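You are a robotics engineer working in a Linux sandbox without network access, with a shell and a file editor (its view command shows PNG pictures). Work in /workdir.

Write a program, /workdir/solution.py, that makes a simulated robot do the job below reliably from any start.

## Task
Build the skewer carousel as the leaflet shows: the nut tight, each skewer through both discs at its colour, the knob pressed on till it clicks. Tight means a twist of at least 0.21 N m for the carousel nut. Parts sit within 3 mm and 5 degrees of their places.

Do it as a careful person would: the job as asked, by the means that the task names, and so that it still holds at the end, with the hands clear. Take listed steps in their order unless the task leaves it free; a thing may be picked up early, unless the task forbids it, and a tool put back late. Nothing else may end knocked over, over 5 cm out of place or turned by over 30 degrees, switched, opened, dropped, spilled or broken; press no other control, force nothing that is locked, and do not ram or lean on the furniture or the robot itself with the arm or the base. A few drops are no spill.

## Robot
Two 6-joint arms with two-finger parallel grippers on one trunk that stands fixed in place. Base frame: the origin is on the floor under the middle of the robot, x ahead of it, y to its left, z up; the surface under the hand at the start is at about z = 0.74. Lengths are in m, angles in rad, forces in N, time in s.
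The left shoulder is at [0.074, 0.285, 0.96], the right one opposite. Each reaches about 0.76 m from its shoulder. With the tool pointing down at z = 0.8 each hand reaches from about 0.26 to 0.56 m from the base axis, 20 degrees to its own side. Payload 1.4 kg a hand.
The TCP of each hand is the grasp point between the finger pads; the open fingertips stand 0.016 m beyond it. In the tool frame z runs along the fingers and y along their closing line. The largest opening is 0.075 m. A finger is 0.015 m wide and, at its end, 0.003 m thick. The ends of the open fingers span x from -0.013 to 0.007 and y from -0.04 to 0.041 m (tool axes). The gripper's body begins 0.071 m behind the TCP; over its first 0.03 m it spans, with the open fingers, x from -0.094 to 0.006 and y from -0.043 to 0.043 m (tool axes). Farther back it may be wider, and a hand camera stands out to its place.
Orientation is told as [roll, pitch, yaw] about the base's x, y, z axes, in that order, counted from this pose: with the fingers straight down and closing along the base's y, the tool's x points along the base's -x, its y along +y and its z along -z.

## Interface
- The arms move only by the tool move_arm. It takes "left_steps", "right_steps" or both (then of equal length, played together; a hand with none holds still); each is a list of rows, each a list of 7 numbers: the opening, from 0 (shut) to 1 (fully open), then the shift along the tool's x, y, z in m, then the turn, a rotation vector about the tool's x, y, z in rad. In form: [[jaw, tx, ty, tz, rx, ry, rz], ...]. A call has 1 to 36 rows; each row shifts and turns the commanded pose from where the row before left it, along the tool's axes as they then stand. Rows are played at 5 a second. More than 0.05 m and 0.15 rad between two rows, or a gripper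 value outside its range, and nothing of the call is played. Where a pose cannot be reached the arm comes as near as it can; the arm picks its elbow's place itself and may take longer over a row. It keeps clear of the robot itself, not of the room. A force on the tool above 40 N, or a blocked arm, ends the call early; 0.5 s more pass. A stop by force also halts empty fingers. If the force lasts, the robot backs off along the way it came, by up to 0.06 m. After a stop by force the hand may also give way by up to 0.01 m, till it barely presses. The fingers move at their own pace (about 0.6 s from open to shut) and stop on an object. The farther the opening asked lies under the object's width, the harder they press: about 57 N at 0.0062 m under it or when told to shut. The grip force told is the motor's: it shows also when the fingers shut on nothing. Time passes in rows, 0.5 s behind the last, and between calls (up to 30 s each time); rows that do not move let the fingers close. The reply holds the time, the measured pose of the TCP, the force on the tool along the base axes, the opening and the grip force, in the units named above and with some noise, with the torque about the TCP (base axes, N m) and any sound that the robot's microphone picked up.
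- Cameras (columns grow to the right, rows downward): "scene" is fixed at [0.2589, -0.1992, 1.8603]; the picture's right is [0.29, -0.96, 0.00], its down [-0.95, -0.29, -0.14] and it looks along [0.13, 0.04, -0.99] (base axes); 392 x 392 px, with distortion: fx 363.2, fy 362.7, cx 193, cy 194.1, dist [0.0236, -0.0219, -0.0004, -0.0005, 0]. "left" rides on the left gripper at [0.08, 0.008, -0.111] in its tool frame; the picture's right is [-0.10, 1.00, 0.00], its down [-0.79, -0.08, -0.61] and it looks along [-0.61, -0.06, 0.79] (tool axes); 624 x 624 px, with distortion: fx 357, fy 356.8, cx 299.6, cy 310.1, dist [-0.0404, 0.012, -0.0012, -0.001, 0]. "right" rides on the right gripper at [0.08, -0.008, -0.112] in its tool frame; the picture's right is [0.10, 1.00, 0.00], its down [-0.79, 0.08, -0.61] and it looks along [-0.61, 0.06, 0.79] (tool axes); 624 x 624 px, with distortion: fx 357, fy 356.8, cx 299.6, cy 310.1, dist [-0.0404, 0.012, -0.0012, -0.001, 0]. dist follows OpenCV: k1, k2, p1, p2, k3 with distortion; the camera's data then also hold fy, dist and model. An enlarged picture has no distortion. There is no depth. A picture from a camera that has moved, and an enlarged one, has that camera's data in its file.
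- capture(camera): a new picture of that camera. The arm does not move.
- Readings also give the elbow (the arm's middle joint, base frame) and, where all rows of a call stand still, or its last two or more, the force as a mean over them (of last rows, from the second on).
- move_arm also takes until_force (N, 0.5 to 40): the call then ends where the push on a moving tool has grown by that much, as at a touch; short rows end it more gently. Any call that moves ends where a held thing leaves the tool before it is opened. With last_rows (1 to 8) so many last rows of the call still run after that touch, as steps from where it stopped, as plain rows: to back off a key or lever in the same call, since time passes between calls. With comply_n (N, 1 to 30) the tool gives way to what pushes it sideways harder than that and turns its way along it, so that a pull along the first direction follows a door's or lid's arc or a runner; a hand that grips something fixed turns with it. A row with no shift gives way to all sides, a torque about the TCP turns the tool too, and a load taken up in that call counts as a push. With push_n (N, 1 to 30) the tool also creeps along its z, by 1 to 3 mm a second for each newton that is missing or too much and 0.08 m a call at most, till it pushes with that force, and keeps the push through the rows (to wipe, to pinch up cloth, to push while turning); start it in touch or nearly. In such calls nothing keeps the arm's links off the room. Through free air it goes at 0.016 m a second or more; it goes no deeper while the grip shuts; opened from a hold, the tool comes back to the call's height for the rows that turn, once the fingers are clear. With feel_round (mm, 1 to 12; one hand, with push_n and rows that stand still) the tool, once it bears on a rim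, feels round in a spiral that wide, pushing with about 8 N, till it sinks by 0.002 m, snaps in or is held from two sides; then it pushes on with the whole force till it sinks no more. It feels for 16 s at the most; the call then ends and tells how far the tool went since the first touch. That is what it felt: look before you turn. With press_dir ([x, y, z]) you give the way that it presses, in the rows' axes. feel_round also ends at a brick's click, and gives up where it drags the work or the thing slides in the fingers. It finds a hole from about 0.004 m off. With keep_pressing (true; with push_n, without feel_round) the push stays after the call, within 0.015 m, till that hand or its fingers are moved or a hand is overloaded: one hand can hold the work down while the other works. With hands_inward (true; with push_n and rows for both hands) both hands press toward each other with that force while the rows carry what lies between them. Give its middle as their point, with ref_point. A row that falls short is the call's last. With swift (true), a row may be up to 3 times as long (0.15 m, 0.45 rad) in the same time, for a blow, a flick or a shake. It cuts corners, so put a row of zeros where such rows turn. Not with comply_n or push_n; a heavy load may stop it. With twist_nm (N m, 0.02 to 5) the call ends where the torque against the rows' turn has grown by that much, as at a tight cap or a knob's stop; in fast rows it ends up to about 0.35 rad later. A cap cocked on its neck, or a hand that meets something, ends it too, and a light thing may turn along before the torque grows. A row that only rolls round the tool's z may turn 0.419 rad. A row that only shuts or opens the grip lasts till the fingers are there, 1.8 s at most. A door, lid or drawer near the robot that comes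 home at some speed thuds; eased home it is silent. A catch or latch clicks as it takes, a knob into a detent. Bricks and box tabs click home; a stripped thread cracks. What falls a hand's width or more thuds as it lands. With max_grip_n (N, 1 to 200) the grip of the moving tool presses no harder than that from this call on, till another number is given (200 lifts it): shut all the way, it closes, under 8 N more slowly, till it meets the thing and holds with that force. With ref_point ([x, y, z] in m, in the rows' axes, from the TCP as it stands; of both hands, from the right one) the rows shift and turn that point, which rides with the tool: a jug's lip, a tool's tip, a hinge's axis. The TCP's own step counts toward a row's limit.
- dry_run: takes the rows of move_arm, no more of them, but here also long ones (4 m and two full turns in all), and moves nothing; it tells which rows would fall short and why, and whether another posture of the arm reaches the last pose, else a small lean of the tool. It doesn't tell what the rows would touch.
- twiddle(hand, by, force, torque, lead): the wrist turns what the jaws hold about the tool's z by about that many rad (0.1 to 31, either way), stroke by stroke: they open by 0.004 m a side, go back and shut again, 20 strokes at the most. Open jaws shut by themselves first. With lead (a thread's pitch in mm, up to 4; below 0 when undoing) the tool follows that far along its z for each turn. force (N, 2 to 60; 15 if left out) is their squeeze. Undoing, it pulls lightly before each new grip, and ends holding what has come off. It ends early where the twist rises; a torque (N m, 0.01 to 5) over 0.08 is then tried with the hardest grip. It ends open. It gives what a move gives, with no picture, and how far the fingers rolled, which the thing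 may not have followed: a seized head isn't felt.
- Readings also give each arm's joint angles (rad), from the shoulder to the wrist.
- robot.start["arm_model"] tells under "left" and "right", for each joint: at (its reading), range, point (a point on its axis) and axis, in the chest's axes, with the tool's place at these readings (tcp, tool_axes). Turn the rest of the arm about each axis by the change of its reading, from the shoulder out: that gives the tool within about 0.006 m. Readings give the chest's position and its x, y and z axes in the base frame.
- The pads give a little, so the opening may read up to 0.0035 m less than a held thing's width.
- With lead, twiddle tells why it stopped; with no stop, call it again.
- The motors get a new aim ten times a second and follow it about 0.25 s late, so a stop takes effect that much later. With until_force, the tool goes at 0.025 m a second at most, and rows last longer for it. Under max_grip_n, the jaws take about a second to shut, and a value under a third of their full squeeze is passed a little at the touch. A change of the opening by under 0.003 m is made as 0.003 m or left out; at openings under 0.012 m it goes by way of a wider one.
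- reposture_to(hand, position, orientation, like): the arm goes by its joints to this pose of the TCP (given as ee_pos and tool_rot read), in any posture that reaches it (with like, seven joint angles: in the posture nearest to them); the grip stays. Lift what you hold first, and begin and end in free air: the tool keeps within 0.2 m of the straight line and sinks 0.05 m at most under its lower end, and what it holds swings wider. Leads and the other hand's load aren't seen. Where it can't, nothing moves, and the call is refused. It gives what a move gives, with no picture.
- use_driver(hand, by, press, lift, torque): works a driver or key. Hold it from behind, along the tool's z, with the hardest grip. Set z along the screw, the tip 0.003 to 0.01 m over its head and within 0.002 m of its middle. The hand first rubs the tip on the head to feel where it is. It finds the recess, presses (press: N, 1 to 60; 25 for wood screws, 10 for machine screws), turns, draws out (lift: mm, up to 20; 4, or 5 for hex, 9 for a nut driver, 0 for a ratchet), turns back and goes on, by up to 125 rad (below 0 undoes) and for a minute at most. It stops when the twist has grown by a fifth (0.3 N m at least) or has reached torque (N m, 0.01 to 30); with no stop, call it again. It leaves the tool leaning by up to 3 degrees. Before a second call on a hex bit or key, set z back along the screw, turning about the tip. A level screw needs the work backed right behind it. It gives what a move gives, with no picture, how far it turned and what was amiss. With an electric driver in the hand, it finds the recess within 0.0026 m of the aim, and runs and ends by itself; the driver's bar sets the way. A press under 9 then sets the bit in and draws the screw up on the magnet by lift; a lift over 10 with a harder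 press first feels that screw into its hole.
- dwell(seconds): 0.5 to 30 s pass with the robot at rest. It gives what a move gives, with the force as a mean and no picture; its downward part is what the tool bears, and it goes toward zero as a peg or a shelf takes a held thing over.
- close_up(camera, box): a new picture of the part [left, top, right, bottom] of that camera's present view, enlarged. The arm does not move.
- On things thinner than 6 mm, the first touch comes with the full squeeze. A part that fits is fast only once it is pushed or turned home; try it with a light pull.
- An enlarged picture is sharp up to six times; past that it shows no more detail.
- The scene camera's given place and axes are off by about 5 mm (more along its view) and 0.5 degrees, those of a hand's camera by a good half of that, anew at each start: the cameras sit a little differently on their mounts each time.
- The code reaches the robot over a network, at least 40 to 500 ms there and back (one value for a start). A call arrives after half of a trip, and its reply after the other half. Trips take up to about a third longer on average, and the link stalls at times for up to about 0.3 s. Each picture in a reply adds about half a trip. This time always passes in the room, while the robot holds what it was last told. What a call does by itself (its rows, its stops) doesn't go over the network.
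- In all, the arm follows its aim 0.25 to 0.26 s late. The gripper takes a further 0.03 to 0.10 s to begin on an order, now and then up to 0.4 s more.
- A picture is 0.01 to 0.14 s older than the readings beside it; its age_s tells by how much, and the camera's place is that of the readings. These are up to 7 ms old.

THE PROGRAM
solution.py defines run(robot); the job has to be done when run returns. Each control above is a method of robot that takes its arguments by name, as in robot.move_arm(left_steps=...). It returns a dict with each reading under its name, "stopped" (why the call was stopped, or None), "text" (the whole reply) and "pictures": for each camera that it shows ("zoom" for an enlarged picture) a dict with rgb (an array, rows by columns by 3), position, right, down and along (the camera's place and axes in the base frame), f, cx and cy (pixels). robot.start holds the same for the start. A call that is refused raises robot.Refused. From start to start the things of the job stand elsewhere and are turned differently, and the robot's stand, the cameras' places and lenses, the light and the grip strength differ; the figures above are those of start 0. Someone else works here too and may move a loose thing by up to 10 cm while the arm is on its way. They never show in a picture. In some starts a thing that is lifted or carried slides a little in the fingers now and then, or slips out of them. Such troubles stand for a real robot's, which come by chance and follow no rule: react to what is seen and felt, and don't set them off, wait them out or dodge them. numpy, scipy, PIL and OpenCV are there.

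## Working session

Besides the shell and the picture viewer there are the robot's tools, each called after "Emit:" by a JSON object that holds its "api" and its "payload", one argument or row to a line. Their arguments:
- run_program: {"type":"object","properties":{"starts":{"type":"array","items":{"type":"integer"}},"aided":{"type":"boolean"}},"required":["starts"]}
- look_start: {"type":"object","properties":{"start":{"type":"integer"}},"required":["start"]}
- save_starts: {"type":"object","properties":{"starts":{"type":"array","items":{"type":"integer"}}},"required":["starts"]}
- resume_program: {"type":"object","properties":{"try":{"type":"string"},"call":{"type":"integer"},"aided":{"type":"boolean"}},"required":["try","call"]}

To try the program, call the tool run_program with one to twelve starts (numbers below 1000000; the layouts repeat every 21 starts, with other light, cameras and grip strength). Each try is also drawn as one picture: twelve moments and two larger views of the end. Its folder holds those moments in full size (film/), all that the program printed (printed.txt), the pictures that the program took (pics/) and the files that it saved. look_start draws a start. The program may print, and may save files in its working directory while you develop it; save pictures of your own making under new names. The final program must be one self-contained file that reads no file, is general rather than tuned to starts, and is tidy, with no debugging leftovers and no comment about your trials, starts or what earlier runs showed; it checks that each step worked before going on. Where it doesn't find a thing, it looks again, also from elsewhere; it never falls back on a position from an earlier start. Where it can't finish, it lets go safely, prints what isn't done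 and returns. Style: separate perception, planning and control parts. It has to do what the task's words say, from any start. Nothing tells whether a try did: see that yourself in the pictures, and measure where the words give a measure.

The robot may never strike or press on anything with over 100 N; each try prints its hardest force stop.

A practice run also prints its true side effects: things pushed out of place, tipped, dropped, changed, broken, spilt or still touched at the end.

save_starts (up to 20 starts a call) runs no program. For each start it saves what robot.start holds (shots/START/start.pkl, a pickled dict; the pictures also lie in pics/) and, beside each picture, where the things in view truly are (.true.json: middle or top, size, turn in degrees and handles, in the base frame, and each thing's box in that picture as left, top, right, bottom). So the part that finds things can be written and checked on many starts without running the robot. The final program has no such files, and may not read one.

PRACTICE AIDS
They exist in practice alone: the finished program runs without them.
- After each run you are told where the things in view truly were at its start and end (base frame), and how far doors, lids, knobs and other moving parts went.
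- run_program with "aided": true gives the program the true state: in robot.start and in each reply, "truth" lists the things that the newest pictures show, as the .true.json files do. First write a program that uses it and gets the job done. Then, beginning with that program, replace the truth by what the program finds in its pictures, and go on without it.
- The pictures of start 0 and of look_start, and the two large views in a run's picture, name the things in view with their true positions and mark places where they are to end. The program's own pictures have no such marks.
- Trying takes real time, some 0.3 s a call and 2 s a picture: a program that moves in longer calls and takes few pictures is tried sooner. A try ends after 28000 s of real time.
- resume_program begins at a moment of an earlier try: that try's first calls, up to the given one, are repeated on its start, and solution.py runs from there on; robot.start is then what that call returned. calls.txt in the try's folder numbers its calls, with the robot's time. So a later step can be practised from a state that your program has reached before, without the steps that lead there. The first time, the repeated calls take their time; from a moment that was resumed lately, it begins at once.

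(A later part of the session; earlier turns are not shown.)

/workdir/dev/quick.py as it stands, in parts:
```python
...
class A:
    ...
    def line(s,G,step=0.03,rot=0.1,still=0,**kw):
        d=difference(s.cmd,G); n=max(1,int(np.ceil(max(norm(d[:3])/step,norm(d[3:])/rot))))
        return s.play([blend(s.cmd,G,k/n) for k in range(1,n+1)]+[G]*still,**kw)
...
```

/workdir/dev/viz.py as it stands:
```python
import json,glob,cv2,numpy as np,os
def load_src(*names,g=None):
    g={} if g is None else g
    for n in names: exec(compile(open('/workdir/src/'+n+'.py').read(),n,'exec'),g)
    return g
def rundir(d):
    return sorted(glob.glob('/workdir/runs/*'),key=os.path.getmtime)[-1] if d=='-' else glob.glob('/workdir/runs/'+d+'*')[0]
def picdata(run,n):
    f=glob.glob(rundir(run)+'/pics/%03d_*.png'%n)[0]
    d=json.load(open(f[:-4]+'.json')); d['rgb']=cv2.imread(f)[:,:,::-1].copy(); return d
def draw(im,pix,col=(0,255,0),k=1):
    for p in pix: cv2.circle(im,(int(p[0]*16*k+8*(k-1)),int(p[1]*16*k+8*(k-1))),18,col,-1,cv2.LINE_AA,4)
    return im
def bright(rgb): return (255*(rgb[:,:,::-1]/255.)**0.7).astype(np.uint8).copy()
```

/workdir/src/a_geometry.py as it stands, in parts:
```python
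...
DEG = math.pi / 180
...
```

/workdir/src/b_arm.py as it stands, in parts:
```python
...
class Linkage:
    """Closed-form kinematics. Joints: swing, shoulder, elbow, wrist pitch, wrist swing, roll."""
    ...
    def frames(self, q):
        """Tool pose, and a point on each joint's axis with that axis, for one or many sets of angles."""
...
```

View /workdir/pics/m.png

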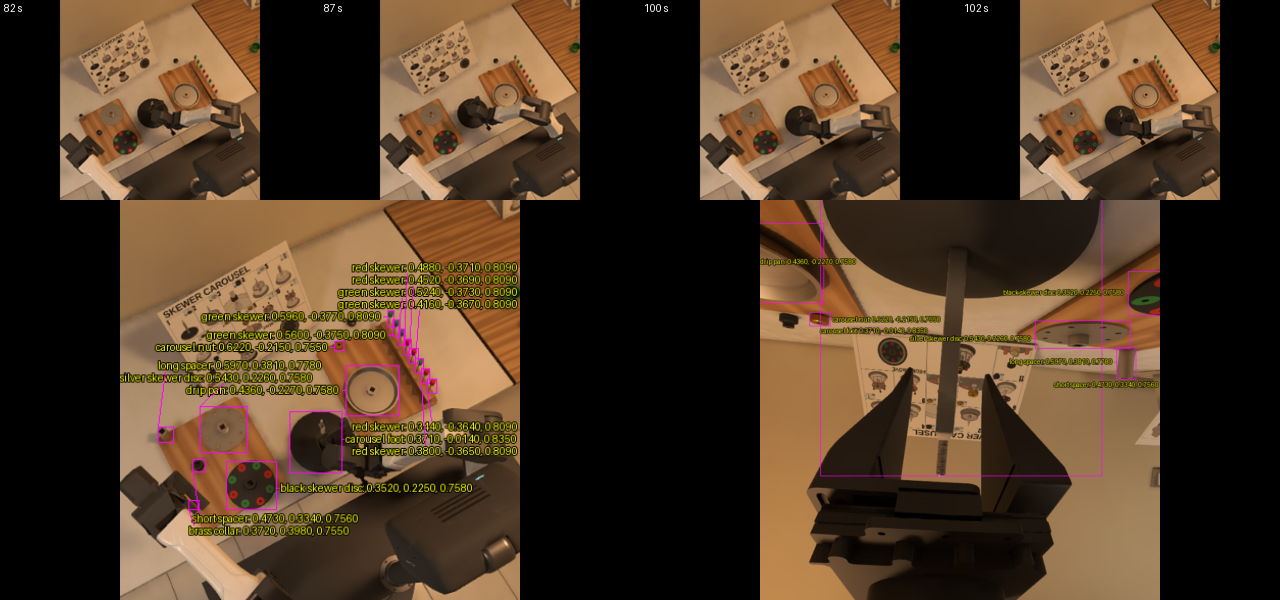

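```bash
cd /workdir/dev; cat > dry.py <<'E'
from viz import *; import pickle,re,collections
load_src('a_geometry','b_arm','c_fit','d_parts',g=globals())
np.set_printoptions(precision=0,suppress=True,linewidth=200)
D=pickle.load(open(rundir('019')+'/dry.pkl','rb')); k=Linkage(pickle.load(open('/workdir/shots/3/start.pkl','rb')),'right')
bad=np.array(['every row' not in t for _,_,t in D]); T=np.array([d[0] for d in D]); Q=np.array([d[1] for d in D])
cam=T[:,:3,:3]@[.088,-.009,-.121]+T[:,:3,3]; _,J,_=k.frames(Q)
for i in sorted(np.where(bad)[0],key=lambda i:cam[i,0]): print('cam',cam[i]*1000,'wr',J[i,4]*1000,'kn',J[i,3]*1000,'q',Q[i]/DEG,re.search(r'short by ([\d.]+) m and ([\d.]+)',D[i][2]).groups())
im=np.full((500,1400,3),255,np.uint8)
for o,P in ((0,cam),(700,J[:,4])):
    for p,b in zip(P,bad): cv2.circle(im,(int(o+150-p[1]*800+50),int(450-p[0]*1000)),3,(0,0,255) if b else (0,160,0),-1)
    for x in (0,.1,.2,.3): cv2.line(im,(o,int(450-x*1000)),(o+690,int(450-x*1000)),(200,200,200))
    for y in (.1,0,-.1,-.2,-.3): cv2.line(im,(int(o+200-y*800),0),(int(o+200-y*800),500),(200,200,200) if y else (0,0,0))
cv2.imwrite('/workdir/pics/m.png',im)
E
python3 dry.py
```

```text
cam [  43. -162.  824.] wr [  90. -137.  953.] kn [  84. -172. 1019.] q [ 79.  -9. 166.  -5. -42. -51.] ('0.094', '0.105')
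cam [  68. -370.  882.] wr [ 183. -386.  959.] kn [ 169. -376. 1031.] q [-35. -12. 164.  15.   6.  22.] ('0.046', '0.052')
cam [  70. -268.  967.] wr [ 126. -218. 1086.] kn [  97. -254. 1144.] q [ 51. -53. 151.  44. -10. -12.] ('0.086', '0.192')
cam [  71. -181.  843.] wr [ 102. -183.  980.] kn [ 102. -184. 1053.] q [ 70. -22. 163.  39. -59. -89.] ('0.052', '0.105')
cam [ 76. -48. 793.] wr [116. -35. 926.] kn [110. -63. 994.] q [ 78.  20. 142.  -5. -50. -61.] ('0.123', '0.105')
cam [  77. -230.  922.] wr [ 109. -212. 1057.] kn [  83. -259. 1108.] q [ 61. -58. 160.  32. -36. -29.] ('0.066', '0.122')
cam [  84. -274.  899.] wr [ 162. -240. 1010.] kn [ 128. -260. 1072.] q [ 31. -43. 166.  25.  -7. -11.] ('0.074', '0.087')
cam [  85. -123.  835.] wr [ 178. -122.  939.] kn [ 167. -138. 1011.] q [ 57.   8. 153.   4. -26. -58.] ('0.064', '0.017')
cam [  91. -275.  950.] wr [ 173. -255. 1062.] kn [ 135. -270. 1124.] q [ 22. -46. 154.  39.  -8. -12.] ('0.055', '0.017')
cam [  93. -338.  960.] wr [ 185. -262. 1034.] kn [ 169. -267. 1107.] q [ 17. -34. 154.  47.   4.  18.] ('0.048', '0.122')
cam [ 100. -276.  859.] wr [ 202. -240.  947.] kn [ 179. -250. 1016.] q [ 23.  -8. 166.   2.  -3.  -8.] ('0.033', '0.035')
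cam [ 107. -258.  865.] wr [ 202. -221.  959.] kn [ 177. -235. 1027.] q [ 29. -11. 164.   3.  -5. -12.] ('0.022', '0.017')
cam [ 111. -413.  852.] wr [ 149. -366.  978.] kn [ 137. -358. 1051.] q [-37. -31. 167.  33.  45.  75.] ('0.028', '0.087')
cam [ 112. -267.  974.] wr [ 174. -247. 1097.] kn [ 129. -268. 1152.] q [ 25. -48. 148.  37. -10. -11.] ('0.023', '0.035')
cam [ 117. -487.  744.] wr [ 125. -476.  883.] kn [ 116. -452.  953.] q [-70.  24. 162. -26.  65.  67.] ('0.126', '0.244')
cam [ 121. -317.  919.] wr [ 132. -319. 1058.] kn [  70. -303. 1095.] q [-15. -74. 164.  30. -42. -21.] ('0.069', '0.314')
cam [ 121. -308.  997.] wr [ 227. -324. 1087.] kn [ 201. -320. 1156.] q [ -8. -29. 141.  47.  -2.  -5.] ('0.006', '0.017')
cam [122. -57. 767.] wr [162. -51. 901.] kn [150. -79. 968.] q [ 68.  26. 144. -13. -51. -60.] ('0.127', '0.122')
cam [ 124. -344.  946.] wr [ 185. -342. 1072.] kn [ 136. -326. 1125.] q [-19. -47. 154.  28.   9.   9.] ('0.01', '0.017')
cam [134.  16. 849.] wr [184.  28. 979.] kn [ 173.   -2. 1046.] q [ 69.  23. 120.  12. -45. -55.] ('0.045', '0.035')
cam [136.  96. 852.] wr [159. 112. 989.] kn [ 148.   65. 1045.] q [ 76.  33. 104.   2. -48. -40.] ('0.048', '0.052')
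cam [ 136. -133.  838.] wr [194. -50. 935.] kn [ 179.  -78. 1003.] q [ 62.  19. 139.  -3.  -5. -11.] ('0.071', '0.157')
cam [ 142. -126.  868.] wr [ 261. -129.  940.] kn [ 253. -136. 1014.] q [ 40.  17. 139.  16.  -9. -45.] ('0.014', '0.017')
cam [145.  40. 842.] wr [200.  78. 965.] kn [ 186.   40. 1026.] q [ 70.  33. 109.   4. -27. -34.] ('0.068', '0.07')
cam [151. -24. 851.] wr [165.  -1. 988.] kn [ 145.  -59. 1029.] q [ 71.  14. 137. -28. -27. -17.] ('0.045', '0.087')
cam [ 152. -160.  853.] wr [ 212. -108.  968.] kn [ 185. -142. 1028.] q [ 52.   5. 150. -10. -10. -14.] ('0.035', '0.052')
cam [ 162. -268.  863.] wr [ 197. -188.  972.] kn [ 168. -213. 1036.] q [ 39. -12. 162.  -1.  11.  18.] ('0.019', '0.052')
cam [162. -36. 851.] wr [203.  15. 975.] kn [ 183.  -29. 1030.] q [ 66.  21. 126.  -9. -15. -16.] ('0.042', '0.07')
cam [ 163. -315.  835.] wr [ 228. -343.  955.] kn [ 183. -331. 1012.] q [-14.  -7. 167. -20. -10. -12.] ('0.035', '0.07')
cam [164.  54. 817.] wr [174.  64. 956.] kn [ 161.   20. 1015.] q [ 73.  30. 117.  -5. -60. -48.] ('0.056', '0.087')
cam [ 164. -271.  843.] wr [ 230. -226.  958.] kn [ 189. -244. 1018.] q [ 24.  -6. 164. -15.   3.   4.] ('0.031', '0.052')
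cam [170. -33. 854.] wr [189. -19. 991.] kn [ 166.  -70. 1040.] q [ 65.  12. 137. -18. -44. -31.] ('0.021', '0.035')
cam [ 180. -131.  836.] wr [181. -88. 969.] kn [ 152. -139. 1014.] q [ 60.   5. 154. -32.  13.  10.] ('0.028', '0.087')
cam [ 187. -265.  857.] wr [ 200. -172.  960.] kn [ 178. -192. 1028.] q [ 42.  -4. 159.   1.  15.  30.] ('0.038', '0.157')
cam [ 202. -354.  904.] wr [ 188. -483.  957.] kn [ 186. -480. 1031.] q [-55.   8. 145.  25.  -3. -45.] ('0.048', '0.262')
cam [ 230. -270.  838.] wr [ 218. -260.  977.] kn [ 220. -260. 1051.] q [ 14.  -9. 155.  36.  66.  92.] ('0.008', '0.052')
cam [ 246. -111.  943.] wr [203.  17. 979.] kn [ 204.   21. 1053.] q [ 66.  28. 110.  45.  -3.  39.] ('0.022', '0.105')
cam [275. -79. 942.] wr [178.   9. 993.] kn [ 178.    8. 1067.] q [ 69.  22. 115.  42.   2.  65.] ('0.035', '0.209')
cam [ 283. -132.  762.] wr [ 269. -125.  901.] kn [ 247. -143.  970.] q [ 40.  26. 142. -11.  64.  65.] ('0.011', '0.052')
cam [ 290. -156.  894.] wr [214. -54. 952.] kn [ 213.  -56. 1026.] q [ 58.  20. 129.  28.   5.  64.] ('0.036', '0.209')
```

View /workdir/pics/m.png

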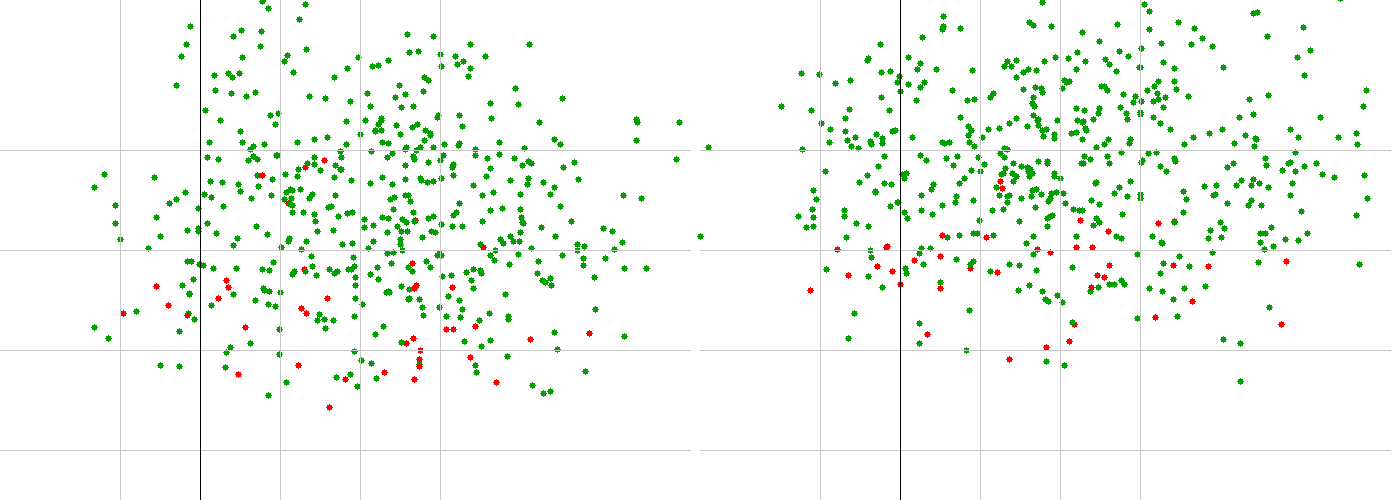

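```bash
cd /workdir; ls; wc -l src/* dev/*; cat src/a_geometry.py src/b_arm.py
```

```text
dev
pics
runs
shots
solution.py
src
start0
    127 src/a_geometry.py
     74 src/b_arm.py
    295 src/c_fit.py
    143 src/d_parts.py
    153 src/e_map.py
    136 src/f_plan.py
    121 src/g_hand.py
     95 src/h_eyes.py
      0 dev/__pycache__
      6 dev/build.py
     46 dev/dbg.py
      6 dev/dm.py
     13 dev/dry.py
     43 dev/fingers.py
     40 dev/kinfit.py
     27 dev/kinfit2.py
     90 dev/lib.py
     63 dev/measure.py
     14 dev/measure2.py
     16 dev/mont.py
     16 dev/ortho.py
     27 dev/quick.py
     12 dev/reach.py
     13 dev/t_fric.py
     14 dev/viz.py
     30 dev/x1.py
     72 dev/x2.py
     12 dev/x3.py
   1704 total
import copy
import itertools
import math

import cv2
import numpy as np
from scipy.sparse.csgraph import dijkstra
from scipy.spatial import ConvexHull
from scipy.spatial.transform import Rotation

# ======================================================================================
# Geometry: poses are 4 x 4 matrices, lengths are metres, angles are radians
# ======================================================================================

MM = 0.001
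DEG = math.pi / 180
UP = np.array([0.0, 0.0, 1.0])
FINGERS_DOWN = np.diag([-1.0, 1.0, -1.0])
norm = np.linalg.norm


def unit(v):
    v = np.asarray(v, float)
    return v / np.maximum(norm(v, axis=-1, keepdims=True), 1e-12)


def turn(vector):
    """Rotation matrix of a rotation vector."""
    return cv2.Rodrigues(np.asarray(vector, float))[0]


def turn_vector(R):
    return Rotation.from_matrix(R).as_rotvec()


def rot_x(a):
    return turn([a, 0, 0])


def rot_y(a):
    return turn([0, a, 0])


def rot_z(a):
    return turn([0, 0, a])


def turn_onto(a, b):
    """The smallest rotation that takes direction a to direction b."""
    axis = np.cross(a, b)
    return turn(unit(axis) * math.atan2(norm(axis), np.dot(a, b)))


def pose(R=np.eye(3), p=(0, 0, 0)):
    T = np.eye(4)
    T[:3, :3], T[:3, 3] = R, p
    return T


def shift(x=0.0, y=0.0, z=0.0):
    return pose(p=(x, y, z))


def inverse(T):
    return pose(T[:3, :3].T, -T[:3, :3].T @ T[:3, 3])


def apply(T, points):
    return np.asarray(points, float) @ T[:3, :3].T + T[:3, 3]


def twist(d):
    """Pose of a small motion (shift, rotation vector)."""
    return pose(turn(d[3:]), d[:3])


def difference(A, B):
    """Shift and rotation vector that lead from pose A to pose B, in A's axes."""
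    D = inverse(A) @ B
    return np.r_[D[:3, 3], turn_vector(D[:3, :3])]


def blend(A, B, share):
    return A @ twist(difference(A, B) * share)


def carry(T):
    """Matrix that tells a small motion of a frame in the axes of a pose T that rides on it."""
    A = np.kron(np.eye(2), T[:3, :3].T)
    A[:3, 3:] = T[:3, :3].T @ np.cross(np.eye(3), T[:3, 3]).T
    return A


def gap(A, B):
    """Distance between the origins of two poses."""
    return norm(A[..., :3, 3] - B[..., :3, 3], axis=-1)


def ring(radius, z, count):
    a = np.arange(count) * 2 * math.pi / count
    return np.stack([radius * np.cos(a), radius * np.sin(a), z + 0 * a], 1)


def wrap(a, period=2 * math.pi):
    return (a + period / 2) % period - period / 2


def heading(v):
    return math.atan2(v[1], v[0])


def tilt_of(T):
    return math.acos(np.clip(T[2, 2], -1, 1))


def yaw_of(T):
    """Turn about the vertical that is left once the pose's z axis is set upright."""
    return heading((turn_onto(T[:3, 2], UP) @ T[:3, :3])[:, 0])


def upright(p, yaw=0.0):
    return pose(rot_z(yaw), p)


def tool_pose(p, yaw=0.0, lean=0.0):
    """Tool with a level closing line; the fingers lean from straight down toward the heading yaw."""
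    return pose(rot_z(yaw) @ rot_y(-lean) @ FINGERS_DOWN, p)


# ======================================================================================
# The arm's kinematics
# ======================================================================================

def about(axis, angles):
    """Rotation matrices about a base axis (0, 1 or 2), one for each angle."""
    R = np.zeros(np.shape(angles) + (3, 3))
    i, j = (axis + 1) % 3, (axis + 2) % 3
    R[..., axis, axis] = 1
    R[..., i, i] = R[..., j, j] = np.cos(angles)
    R[..., j, i], R[..., i, j] = np.sin(angles), -np.sin(angles)
    return R


class Linkage:
    """Closed-form kinematics. Joints: swing, shoulder, elbow, wrist pitch, wrist swing, roll."""

    def __init__(self, start, side):
        model = start['arm_model'][side]
        point = np.array(model['point']) + start['chest position']
        upper, fore, hinge = point[3] - point[1], point[4] - point[3], unit(model['axis'][5])
        wrist = point[5] + hinge * np.dot(point[4] - point[5], hinge)
        self.base = np.r_[point[0, :2], point[1, 2]]
        self.shoulder, self.upper, self.fore = norm(point[1] - self.base), norm(upper), norm(fore)
        self.crank = model['at'][3] - math.acos(np.dot(unit(upper), unit(fore)))
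        self.neck = norm(wrist - point[4])
        self.reach = np.array(model['tool_axes']) @ (np.add(model['tcp'], start['chest position']) - wrist)
        ranges = np.array(model['range'])
        self.limits = np.array([(-2.0, 2.0), ranges[1], (self.crank + 0.2, ranges[3, 1]), ranges[4],
                                (-1.3, 1.3), ranges[6]])

    def joints(self, T):
        """Joint angles for one or many tool poses; NaN beyond the arm's length."""
        R = T[..., :3, :3]
        wrist = T[..., :3, 3] - R @ self.reach - self.base
        swing = np.arctan2(wrist[..., 1], wrist[..., 0])
        local = about(2, -swing) @ R @ FINGERS_DOWN
        pitch = np.arctan2(local[..., 0, 2], local[..., 2, 2])
        out = np.hypot(wrist[..., 0], wrist[..., 1]) + self.neck * np.sin(pitch) - self.shoulder
        up = wrist[..., 2] + self.neck * np.cos(pitch)
        a, b, d = self.upper, self.fore, np.hypot(out, up)
        with np.errstate(invalid='ignore'):
            shoulder = np.arctan2(out, up) - np.arccos((a * a + d * d - b * b) / (2 * a * d))
            elbow = np.arccos((d * d - a * a - b * b) / (2 * a * b)) + self.crank
        return np.stack([swing, shoulder, elbow, pitch + math.pi - shoulder - elbow,
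                         -np.arcsin(np.clip(local[..., 1, 2], -1, 1)),
                         np.arctan2(local[..., 1, 0], local[..., 1, 1])], -1)

    def frames(self, q):
        """Tool pose, and a point on each joint's axis with that axis, for one or many sets of angles."""
        q = np.asarray(q, float)
        plane = about(2, q[..., 0])
        shoulder = self.base + self.shoulder * plane[..., 0]
        elbow = shoulder + self.upper * (plane @ about(1, q[..., 1]))[..., 2]
        knuckle = elbow + self.fore * (plane @ about(1, q[..., 1] + q[..., 2] - self.crank))[..., 2]
        pitched = plane @ about(1, q[..., 1:4].sum(-1) - math.pi)
        wrist = knuckle - self.neck * pitched[..., 2]
        swung = pitched @ about(0, q[..., 4])
        T = np.zeros(q.shape[:-1] + (4, 4))
        T[..., :3, :3] = swung @ about(2, q[..., 5]) @ FINGERS_DOWN
        T[..., :3, 3], T[..., 3, 3] = wrist + T[..., :3, :3] @ self.reach, 1
        points = np.stack([self.base + 0 * wrist, shoulder, elbow, knuckle, wrist, wrist], -2)
        axes = np.stack([plane[..., 2]] + 3 * [plane[..., 1]] + [pitched[..., 0], swung[..., 2]], -2)
        return T, points, axes

    def tool(self, q):
        return self.frames(q)[0]

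    def margin(self, q):
        """How far the angles stay from the joints' ends; negative where they cannot be taken."""
        room = np.minimum(q - self.limits[:, 0], self.limits[:, 1] - q).min(-1)
        return np.nan_to_num(room, nan=-1.0)wc: dev/__pycache__: Is a directory
```

```bash
cd /workdir; cat src/c_fit.py
```

```text
# ======================================================================================
# Perception: outlines of shapes, and fitting them to pictures
# ======================================================================================

class Shape:
    """A body of revolution about z, with further edges.

    profile: (radius, height, flags) rows from the bottom up; 'e' marks a circular edge, 'c' a circle that
    shows only as part of the contour, 's' a wall (up to the next row) whose silhouette shows.
    lines: straight edges. spots: level circles (x, y, z, radius). bar: a square bar, as (half width,
    height) rows.
    """

    def __init__(self, profile, lines=(), spots=(), bar=()):
        rows = [(r * MM, z * MM, flags) for r, z, flags in profile]
        pairs = list(zip(rows, rows[1:]))
        self.circles = [(0, 0, z, r) for r, z, flags in rows if 'e' in flags]
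        self.circles += [tuple(np.array(s) * MM) for s in spots]
        self.walls = [(a[0], a[1], b[0], b[1]) for a, b in pairs if 's' in a[2]]
        self.skin = np.array([(a[0], a[1], b[0], b[1]) for a, b in pairs])
        self.bends = [(a, b, c) for a, b, c in zip(rows, rows[1:], rows[2:]) if 'c' in b[2]]
        self.lines = [np.array(l, float) * MM for l in lines]
        self.bar = [(w * MM, z * MM) for w, z in bar]
        self.radius = max(r for r, _, _ in rows)
        self.height = max(z for _, z, _ in rows)

    def topped(self, other, height):
        """This shape with another one set on its axis at that height."""
        both, h = copy.copy(self), height
        both.circles = self.circles + [(x, y, z + h, r) for x, y, z, r in other.circles if x == y == 0]
        both.walls = self.walls + [(r0, z0 + h, r1, z1 + h) for r0, z0, r1, z1 in other.walls]
        both.skin = np.vstack([self.skin, other.skin + [0, h, 0, h]])
        both.bends = self.bends + [[(r, z + h, f) for r, z, f in bend] for bend in other.bends]
        both.height = max(self.height, other.height + h)
        return both

    def segments(self, eye):
        """Straight edges and silhouettes as seen from eye."""
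        found = list(self.lines)
        rho, towards = math.hypot(eye[0], eye[1]), heading(eye)
        for r0, z0, r1, z1 in self.walls:
            r_at_eye = r0 + (r1 - r0) * (eye[2] - z0) / (z1 - z0)
            if abs(r_at_eye) < rho:
                for side in (-1, 1):
                    a = towards + side * math.acos(r_at_eye / rho)
                    c, s = math.cos(a), math.sin(a)
                    found.append(np.array([[r0 * c, r0 * s, z0], [r1 * c, r1 * s, z1]]))
        for (w0, z0), (w1, z1) in zip(self.bar, self.bar[1:]):
            w_at_eye = w0 + (w1 - w0) * (eye[2] - z0) / (z1 - z0)
            for sx, sy in ((1, 1), (-1, 1), (-1, -1), (1, -1)):
                if max(sx * eye[0], sy * eye[1]) > w_at_eye:
                    found.append(np.array([[sx * w0, sy * w0, z0], [sx * w1, sy * w1, z1]]))
                nx, ny = (sx + sy) / 2, (sy - sx) / 2
                if nx * eye[0] + ny * eye[1] > w_at_eye:
                    found.append(np.array([[sx * w1, sy * w1, z1], [sy * w1, -sx * w1, z1]]))
        return found

    def outline(self, eye, spacing):
        """Points on all edges, their tangents, and the number of the edge that each lies on."""
        points, tangents = [], []
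        for x, y, z, r in self.circles:
            a = np.linspace(0, 2 * math.pi, max(10, int(2 * math.pi * r / spacing)), endpoint=False)
            points.append(np.stack([x + r * np.cos(a), y + r * np.sin(a), z + 0 * a], 1))
            tangents.append(np.stack([-np.sin(a), np.cos(a), 0 * a], 1))
        for (r0, z0, _), (r, z, _), (r1, z1, _) in self.bends:
            a = np.linspace(0, 2 * math.pi, max(10, int(2 * math.pi * r / spacing)), endpoint=False)
            out, above = eye[0] * np.cos(a) + eye[1] * np.sin(a) - r, eye[2] - z
            a = a[((z - z0) * out > (r - r0) * above) != ((z1 - z) * out > (r1 - r) * above)]
            points.append(np.stack([r * np.cos(a), r * np.sin(a), z + 0 * a], 1))
            tangents.append(np.stack([-np.sin(a), np.cos(a), 0 * a], 1))
        for a, b in self.segments(eye):
            n = max(2, int(norm(b - a) / spacing))
            points.append(a + (b - a) * ((np.arange(n) + 0.75) / (n + 0.5))[:, None])
            tangents.append(np.tile(unit(b - a), (n, 1)))
        edge = np.concatenate([np.full(len(p), i) for i, p in enumerate(points)])
        return np.concatenate(points), np.concatenate(tangents), edge

    def hides(self, points, eye):
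        """Which of the points the body hides from eye."""
        ray = eye - points
        length = norm(ray, axis=1)[:, None]
        ray = ray / length
        x, y, z = (points[:, i:i + 1] for i in range(3))
        dx, dy, dz = (ray[:, i:i + 1] for i in range(3))
        r0, z0, r1, z1 = self.skin.T
        level = np.abs(z1 - z0) < 1e-7
        slope = (r1 - r0) / np.where(level, 1, z1 - z0)
        r = r0 + slope * (z - z0)
        a, b = dx * dx + dy * dy - (slope * dz) ** 2, x * dx + y * dy - r * slope * dz
        c = x * x + y * y - r * r
        with np.errstate(invalid='ignore', divide='ignore'):
            t = (z0 - z) / dz
            reach = np.hypot(x + t * dx, y + t * dy)
            hit = level & (t > MM) & (t < length) & ((reach - r0) * (reach - r1) < 0)
            for sign in (-1, 1):
                t = (-b + sign * np.sqrt(b * b - a * c)) / a
                hit |= ~level & (t > MM) & (t < length) & ((z + t * dz - z0) * (z + t * dz - z1) < 0)
        return hit.any(1)


class Block:
    """A convex body given by its corners; it only serves to hide things."""

    def __init__(self, corners):
        self.planes = ConvexHull(np.array(corners, float)).equations

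    def hides(self, points, eye):
        start = points @ self.planes[:, :3].T + self.planes[:, 3]
        rate = (eye - points) @ self.planes[:, :3].T
        t = -start / np.where(np.abs(rate) < 1e-12, 1e-12, rate)
        enter = np.where(rate < 0, t, 0).max(1)
        leave = np.where(rate < 0, 1, t).min(1)
        return enter < leave


class Picture:
    """An undistorted picture with its pinhole camera, and the camera's pose as the robot reads it."""

    def __init__(self, data):
        self.rgb = data['rgb']
        self.f, self.centre = float(data['f']), np.array([data['cx'], data['cy']], float)
        u, _, v = np.linalg.svd(np.array([data['right'], data['down'], data['along']], float).T)
        self.camera = pose(u @ v, data['position'])
        self.size = np.array(self.rgb.shape[1::-1])
        self._tones = {}

    def tones(self, blur):
        """The picture on a logarithmic scale, so that edges in shade count as edges in light do."""
        if blur not in self._tones:
            smooth = cv2.GaussianBlur(self.rgb.astype(np.float32), (0, 0), blur)
            self._tones[blur] = np.log(smooth + 16)
        return self._tones[blur]

    def project(self, X):
        X = np.asarray(X, float)
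        return X[..., :2] / np.maximum(X[..., 2:], 1e-6) * self.f + self.centre

    def ray(self, pixel):
        xy = (np.asarray(pixel, float) - self.centre) / self.f
        return unit(np.concatenate([xy, np.ones_like(xy[..., :1])], -1))

    def inside(self, pixels, margin=0):
        return ((pixels >= margin) & (pixels <= self.size - 1 - margin)).all(-1)

    def colours(self, pixels):
        pixels = np.asarray(pixels, np.float32).reshape(1, -1, 2)
        return np.exp(cv2.remap(self.tones(1.0), pixels, None, cv2.INTER_LINEAR,
                                borderMode=cv2.BORDER_REPLICATE)[0]) - 16


def hidden(X, screens):
    """Which camera-frame points lie behind one of the screens, given as (body, pose in the camera)."""
    covered = np.zeros(len(X), bool)
    for body, T in screens:
        back = inverse(T)
        covered |= body.hides(apply(back, X), back[:3, 3])
    return covered


class Outline:
    """The visible edge points of a shape at pose T (camera frame) in a picture."""

    def __init__(self, picture, shape, T, screens=(), pitch=7.0):
        eye = inverse(T)[:3, 3]
        distance = norm(eye - [0, 0, shape.height / 2])
        P, D, edge = shape.outline(eye, pitch * distance / picture.f)
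        X = apply(T, P)
        keep = (X[:, 2] > 0.02) & picture.inside(picture.project(X), 4)
        keep[keep] = ~(shape.hides(P[keep], eye) | hidden(X[keep], screens))
        self.points, self.edge, X, D = P[keep], edge[keep], X[keep], D[keep] @ T[:3, :3].T
        self.pixels = picture.project(X)
        slant = X[:, :2] / X[:, 2:]
        along = D[:, :2] - slant * D[:, 2:]
        self.weight = np.clip(norm(along, axis=1), 0.15, 1.0)
        self.tangent = unit(along)
        self.normal = self.tangent[:, ::-1] * [-1, 1]
        rate = np.c_[self.normal, -(self.normal * slant).sum(1)] * (picture.f / X[:, 2:]) @ T[:3, :3]
        self.jacobian = np.c_[rate, np.cross(self.points, rate)]

    def responses(self, picture, reach):
        """Offsets along the normals, and how clearly the picture has an edge at each of them."""
        stride = max(1.0, reach / 16)
        steps = np.arange(-int(reach / stride) - 2, int(reach / stride) + 3) * stride
        tones = picture.tones(round(max(1.0, 0.8 * stride), 1))
        lanes = []
        for lane in (-2.5, 0.0, 2.5):
            at = (self.pixels + lane * self.tangent)[:, None] + steps[:, None] * self.normal[:, None]
            lanes.append(cv2.remap(tones, at.astype(np.float32), None, cv2.INTER_LINEAR,
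                                   borderMode=cv2.BORDER_REPLICATE))
        mean = sum(lanes) / 3
        across = norm(mean[:, 2:] - mean[:, :-2], axis=2) / (2 * stride)
        along = norm(lanes[2] - lanes[0], axis=2)[:, 1:-1] / 5
        low, mid, high = across[:, :-2], across[:, 1:-1], across[:, 2:]
        peak = (mid >= low) & (mid > high)
        offsets = steps[2:-2] + stride * np.where(peak, (high - low) / (2 * (2 * mid - low - high) + 1e-9), 0)
        grain = 2.5 * np.median(along) + 0.004 / stride
        clarity = peak * mid ** 2 / (mid ** 2 + grain ** 2 + (3 * along[:, 1:-1]) ** 2)
        return offsets, clarity ** 2


class Fit:
    """A fitted pose (camera frame), the share of the outline that lies on edges, and its covariance."""

    def __init__(self, T, score, covariance=None):
        self.T, self.score, self.covariance = T, score, covariance


def spread(shift_sigma, tilt_sigma, yaw_sigma=None):
    """Information matrix of a guess with these uncertainties, in the shape's own axes."""
    shifts = np.broadcast_to(shift_sigma, 3)
    return np.diag(np.r_[shifts, tilt_sigma, tilt_sigma, yaw_sigma or tilt_sigma] ** -2.0)


def fit_shape(pictures, shape, T, information, screens=(), reaches=(12, 6, 3), guess=None):
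    """Moves the pose until the shape's outline lies on the edges of pictures taken from one place."""
    guess = T if guess is None else guess
    score, normal = 0.0, information
    for reach in reaches:
        outlines = [(p, Outline(p, shape, T, screens)) for p in pictures]
        outlines = [(o, *o.responses(p, reach)) for p, o in outlines if len(o.points)]
        if sum(len(o.points) for o, _, _ in outlines) < 12:
            return Fit(T, 0.0)
        J = np.concatenate([o.jacobian for o, _, _ in outlines])
        weight = np.concatenate([o.weight for o, _, _ in outlines])
        offsets, clarity = (np.concatenate([o[i] for o in outlines]) for i in (1, 2))
        away, d = difference(guess, T), np.zeros(6)
        for sigma in np.geomspace(max(0.55 * reach, 1.2), max(0.2 * reach, 0.9), 6):
            miss = offsets - (J @ d)[:, None]
            match = clarity * np.exp(-0.5 * (miss / sigma) ** 2)
            w = weight / (match.sum(1) + 0.15) / (2 * sigma) ** 2
            normal = J.T @ (J * (w * match.sum(1))[:, None]) + information
            d = d + np.linalg.solve(normal, J.T @ (w * (match * miss).sum(1)) - information @ (away + d))
        miss = offsets - (J @ d)[:, None]
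        score = float(np.average((clarity * np.exp(-0.5 * (miss / 1.5) ** 2)).max(1), weights=weight))
        T = T @ twist(d)
    return Fit(T, score, np.linalg.inv(normal))


class EdgeMap:
    """A small copy of a picture that tells, for each of several directions, where such edges run."""

    DIRECTIONS = 12

    def __init__(self, picture, scale):
        self.scale = scale
        small = cv2.resize(picture.tones(1.0), None, fx=1 / scale, fy=1 / scale, interpolation=cv2.INTER_AREA)
        gx, gy = (cv2.Scharr(small, -1, *d) / 32 for d in ((1, 0), (0, 1)))
        xx, yy, xy = (gx * gx).sum(2), (gy * gy).sum(2), (gx * gy).sum(2)
        energy = xx + yy
        clarity = energy / (energy + 6 * np.median(energy) + 0.015 ** 2)
        slope = 0.5 * np.arctan2(2 * xy, xx - yy)
        self.maps = []
        for k in range(self.DIRECTIONS):
            match = (clarity * np.cos(slope - k * math.pi / self.DIRECTIONS) ** 12).astype(np.float32)
            match = cv2.GaussianBlur(cv2.dilate(match, np.ones((2, 2))), (0, 0), 0.8)
            self.maps.append(match - 0.5 * cv2.blur(match, (15, 15)))
        self.maps = np.array(self.maps)

    def scores(self, outline, reach):
        """Match of the outline for every shift of it by up to reach pixels."""
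        n = int(reach / self.scale) + 1
        padded = np.pad(self.maps, ((0, 0), (n, n + 2), (n, n + 2)))
        cells = np.rint((outline.pixels + 0.5) / self.scale).astype(int)
        angles = np.arctan2(outline.normal[:, 1], outline.normal[:, 0])
        layers = np.rint(angles / math.pi * self.DIRECTIONS).astype(int) % self.DIRECTIONS
        total = np.zeros((2 * n + 1, 2 * n + 1), np.float32)
        for (u, v), k, w in zip(cells, layers, outline.weight):
            total += np.float32(w) * padded[k, v:v + 2 * n + 1, u:u + 2 * n + 1]
        return total / max(outline.weight.sum(), 1e-6), n


def search_shape(pictures, shape, guesses, slack, information, screens=(), tries=4):
    """Fits of the shape, best first, near the guessed poses; slack is how far aside it may lie."""
    picture = pictures[0]
    middle = np.array([0, 0, shape.height / 2])
    pixels_per_metre = picture.f / norm(apply(guesses[0], middle))
    scale = float(np.clip(pixels_per_metre * shape.radius / 22, 1.5, 4.0))
    edges, starts = EdgeMap(picture, scale), []
    for T in guesses:
        outline = Outline(picture, shape, T, screens, pitch=3.5 * scale)
        if len(outline.points) < 10:
            continue
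        scores, n = edges.scores(outline, slack * pixels_per_metre)
        at = picture.project(apply(T, middle))
        for _ in range(2):
            v, u = np.unravel_index(scores.argmax(), scores.shape)
            swing = turn_onto(picture.ray(at), picture.ray(at + (np.array([u, v]) - n) * scale))
            starts.append((scores[v, u], pose(swing) @ T))
            scores[max(0, v - 4):v + 5, max(0, u - 4):u + 5] = -1
    starts.sort(key=lambda s: -s[0])
    reaches = (4 * scale, 2.5 * scale, 1.5 * scale + 1, 3)
    fits = [fit_shape(pictures, shape, T, information, screens, reaches) for _, T in starts[:tries]]
    return sorted(fits, key=lambda f: -f.score) or [Fit(guesses[0], 0.0)]
```

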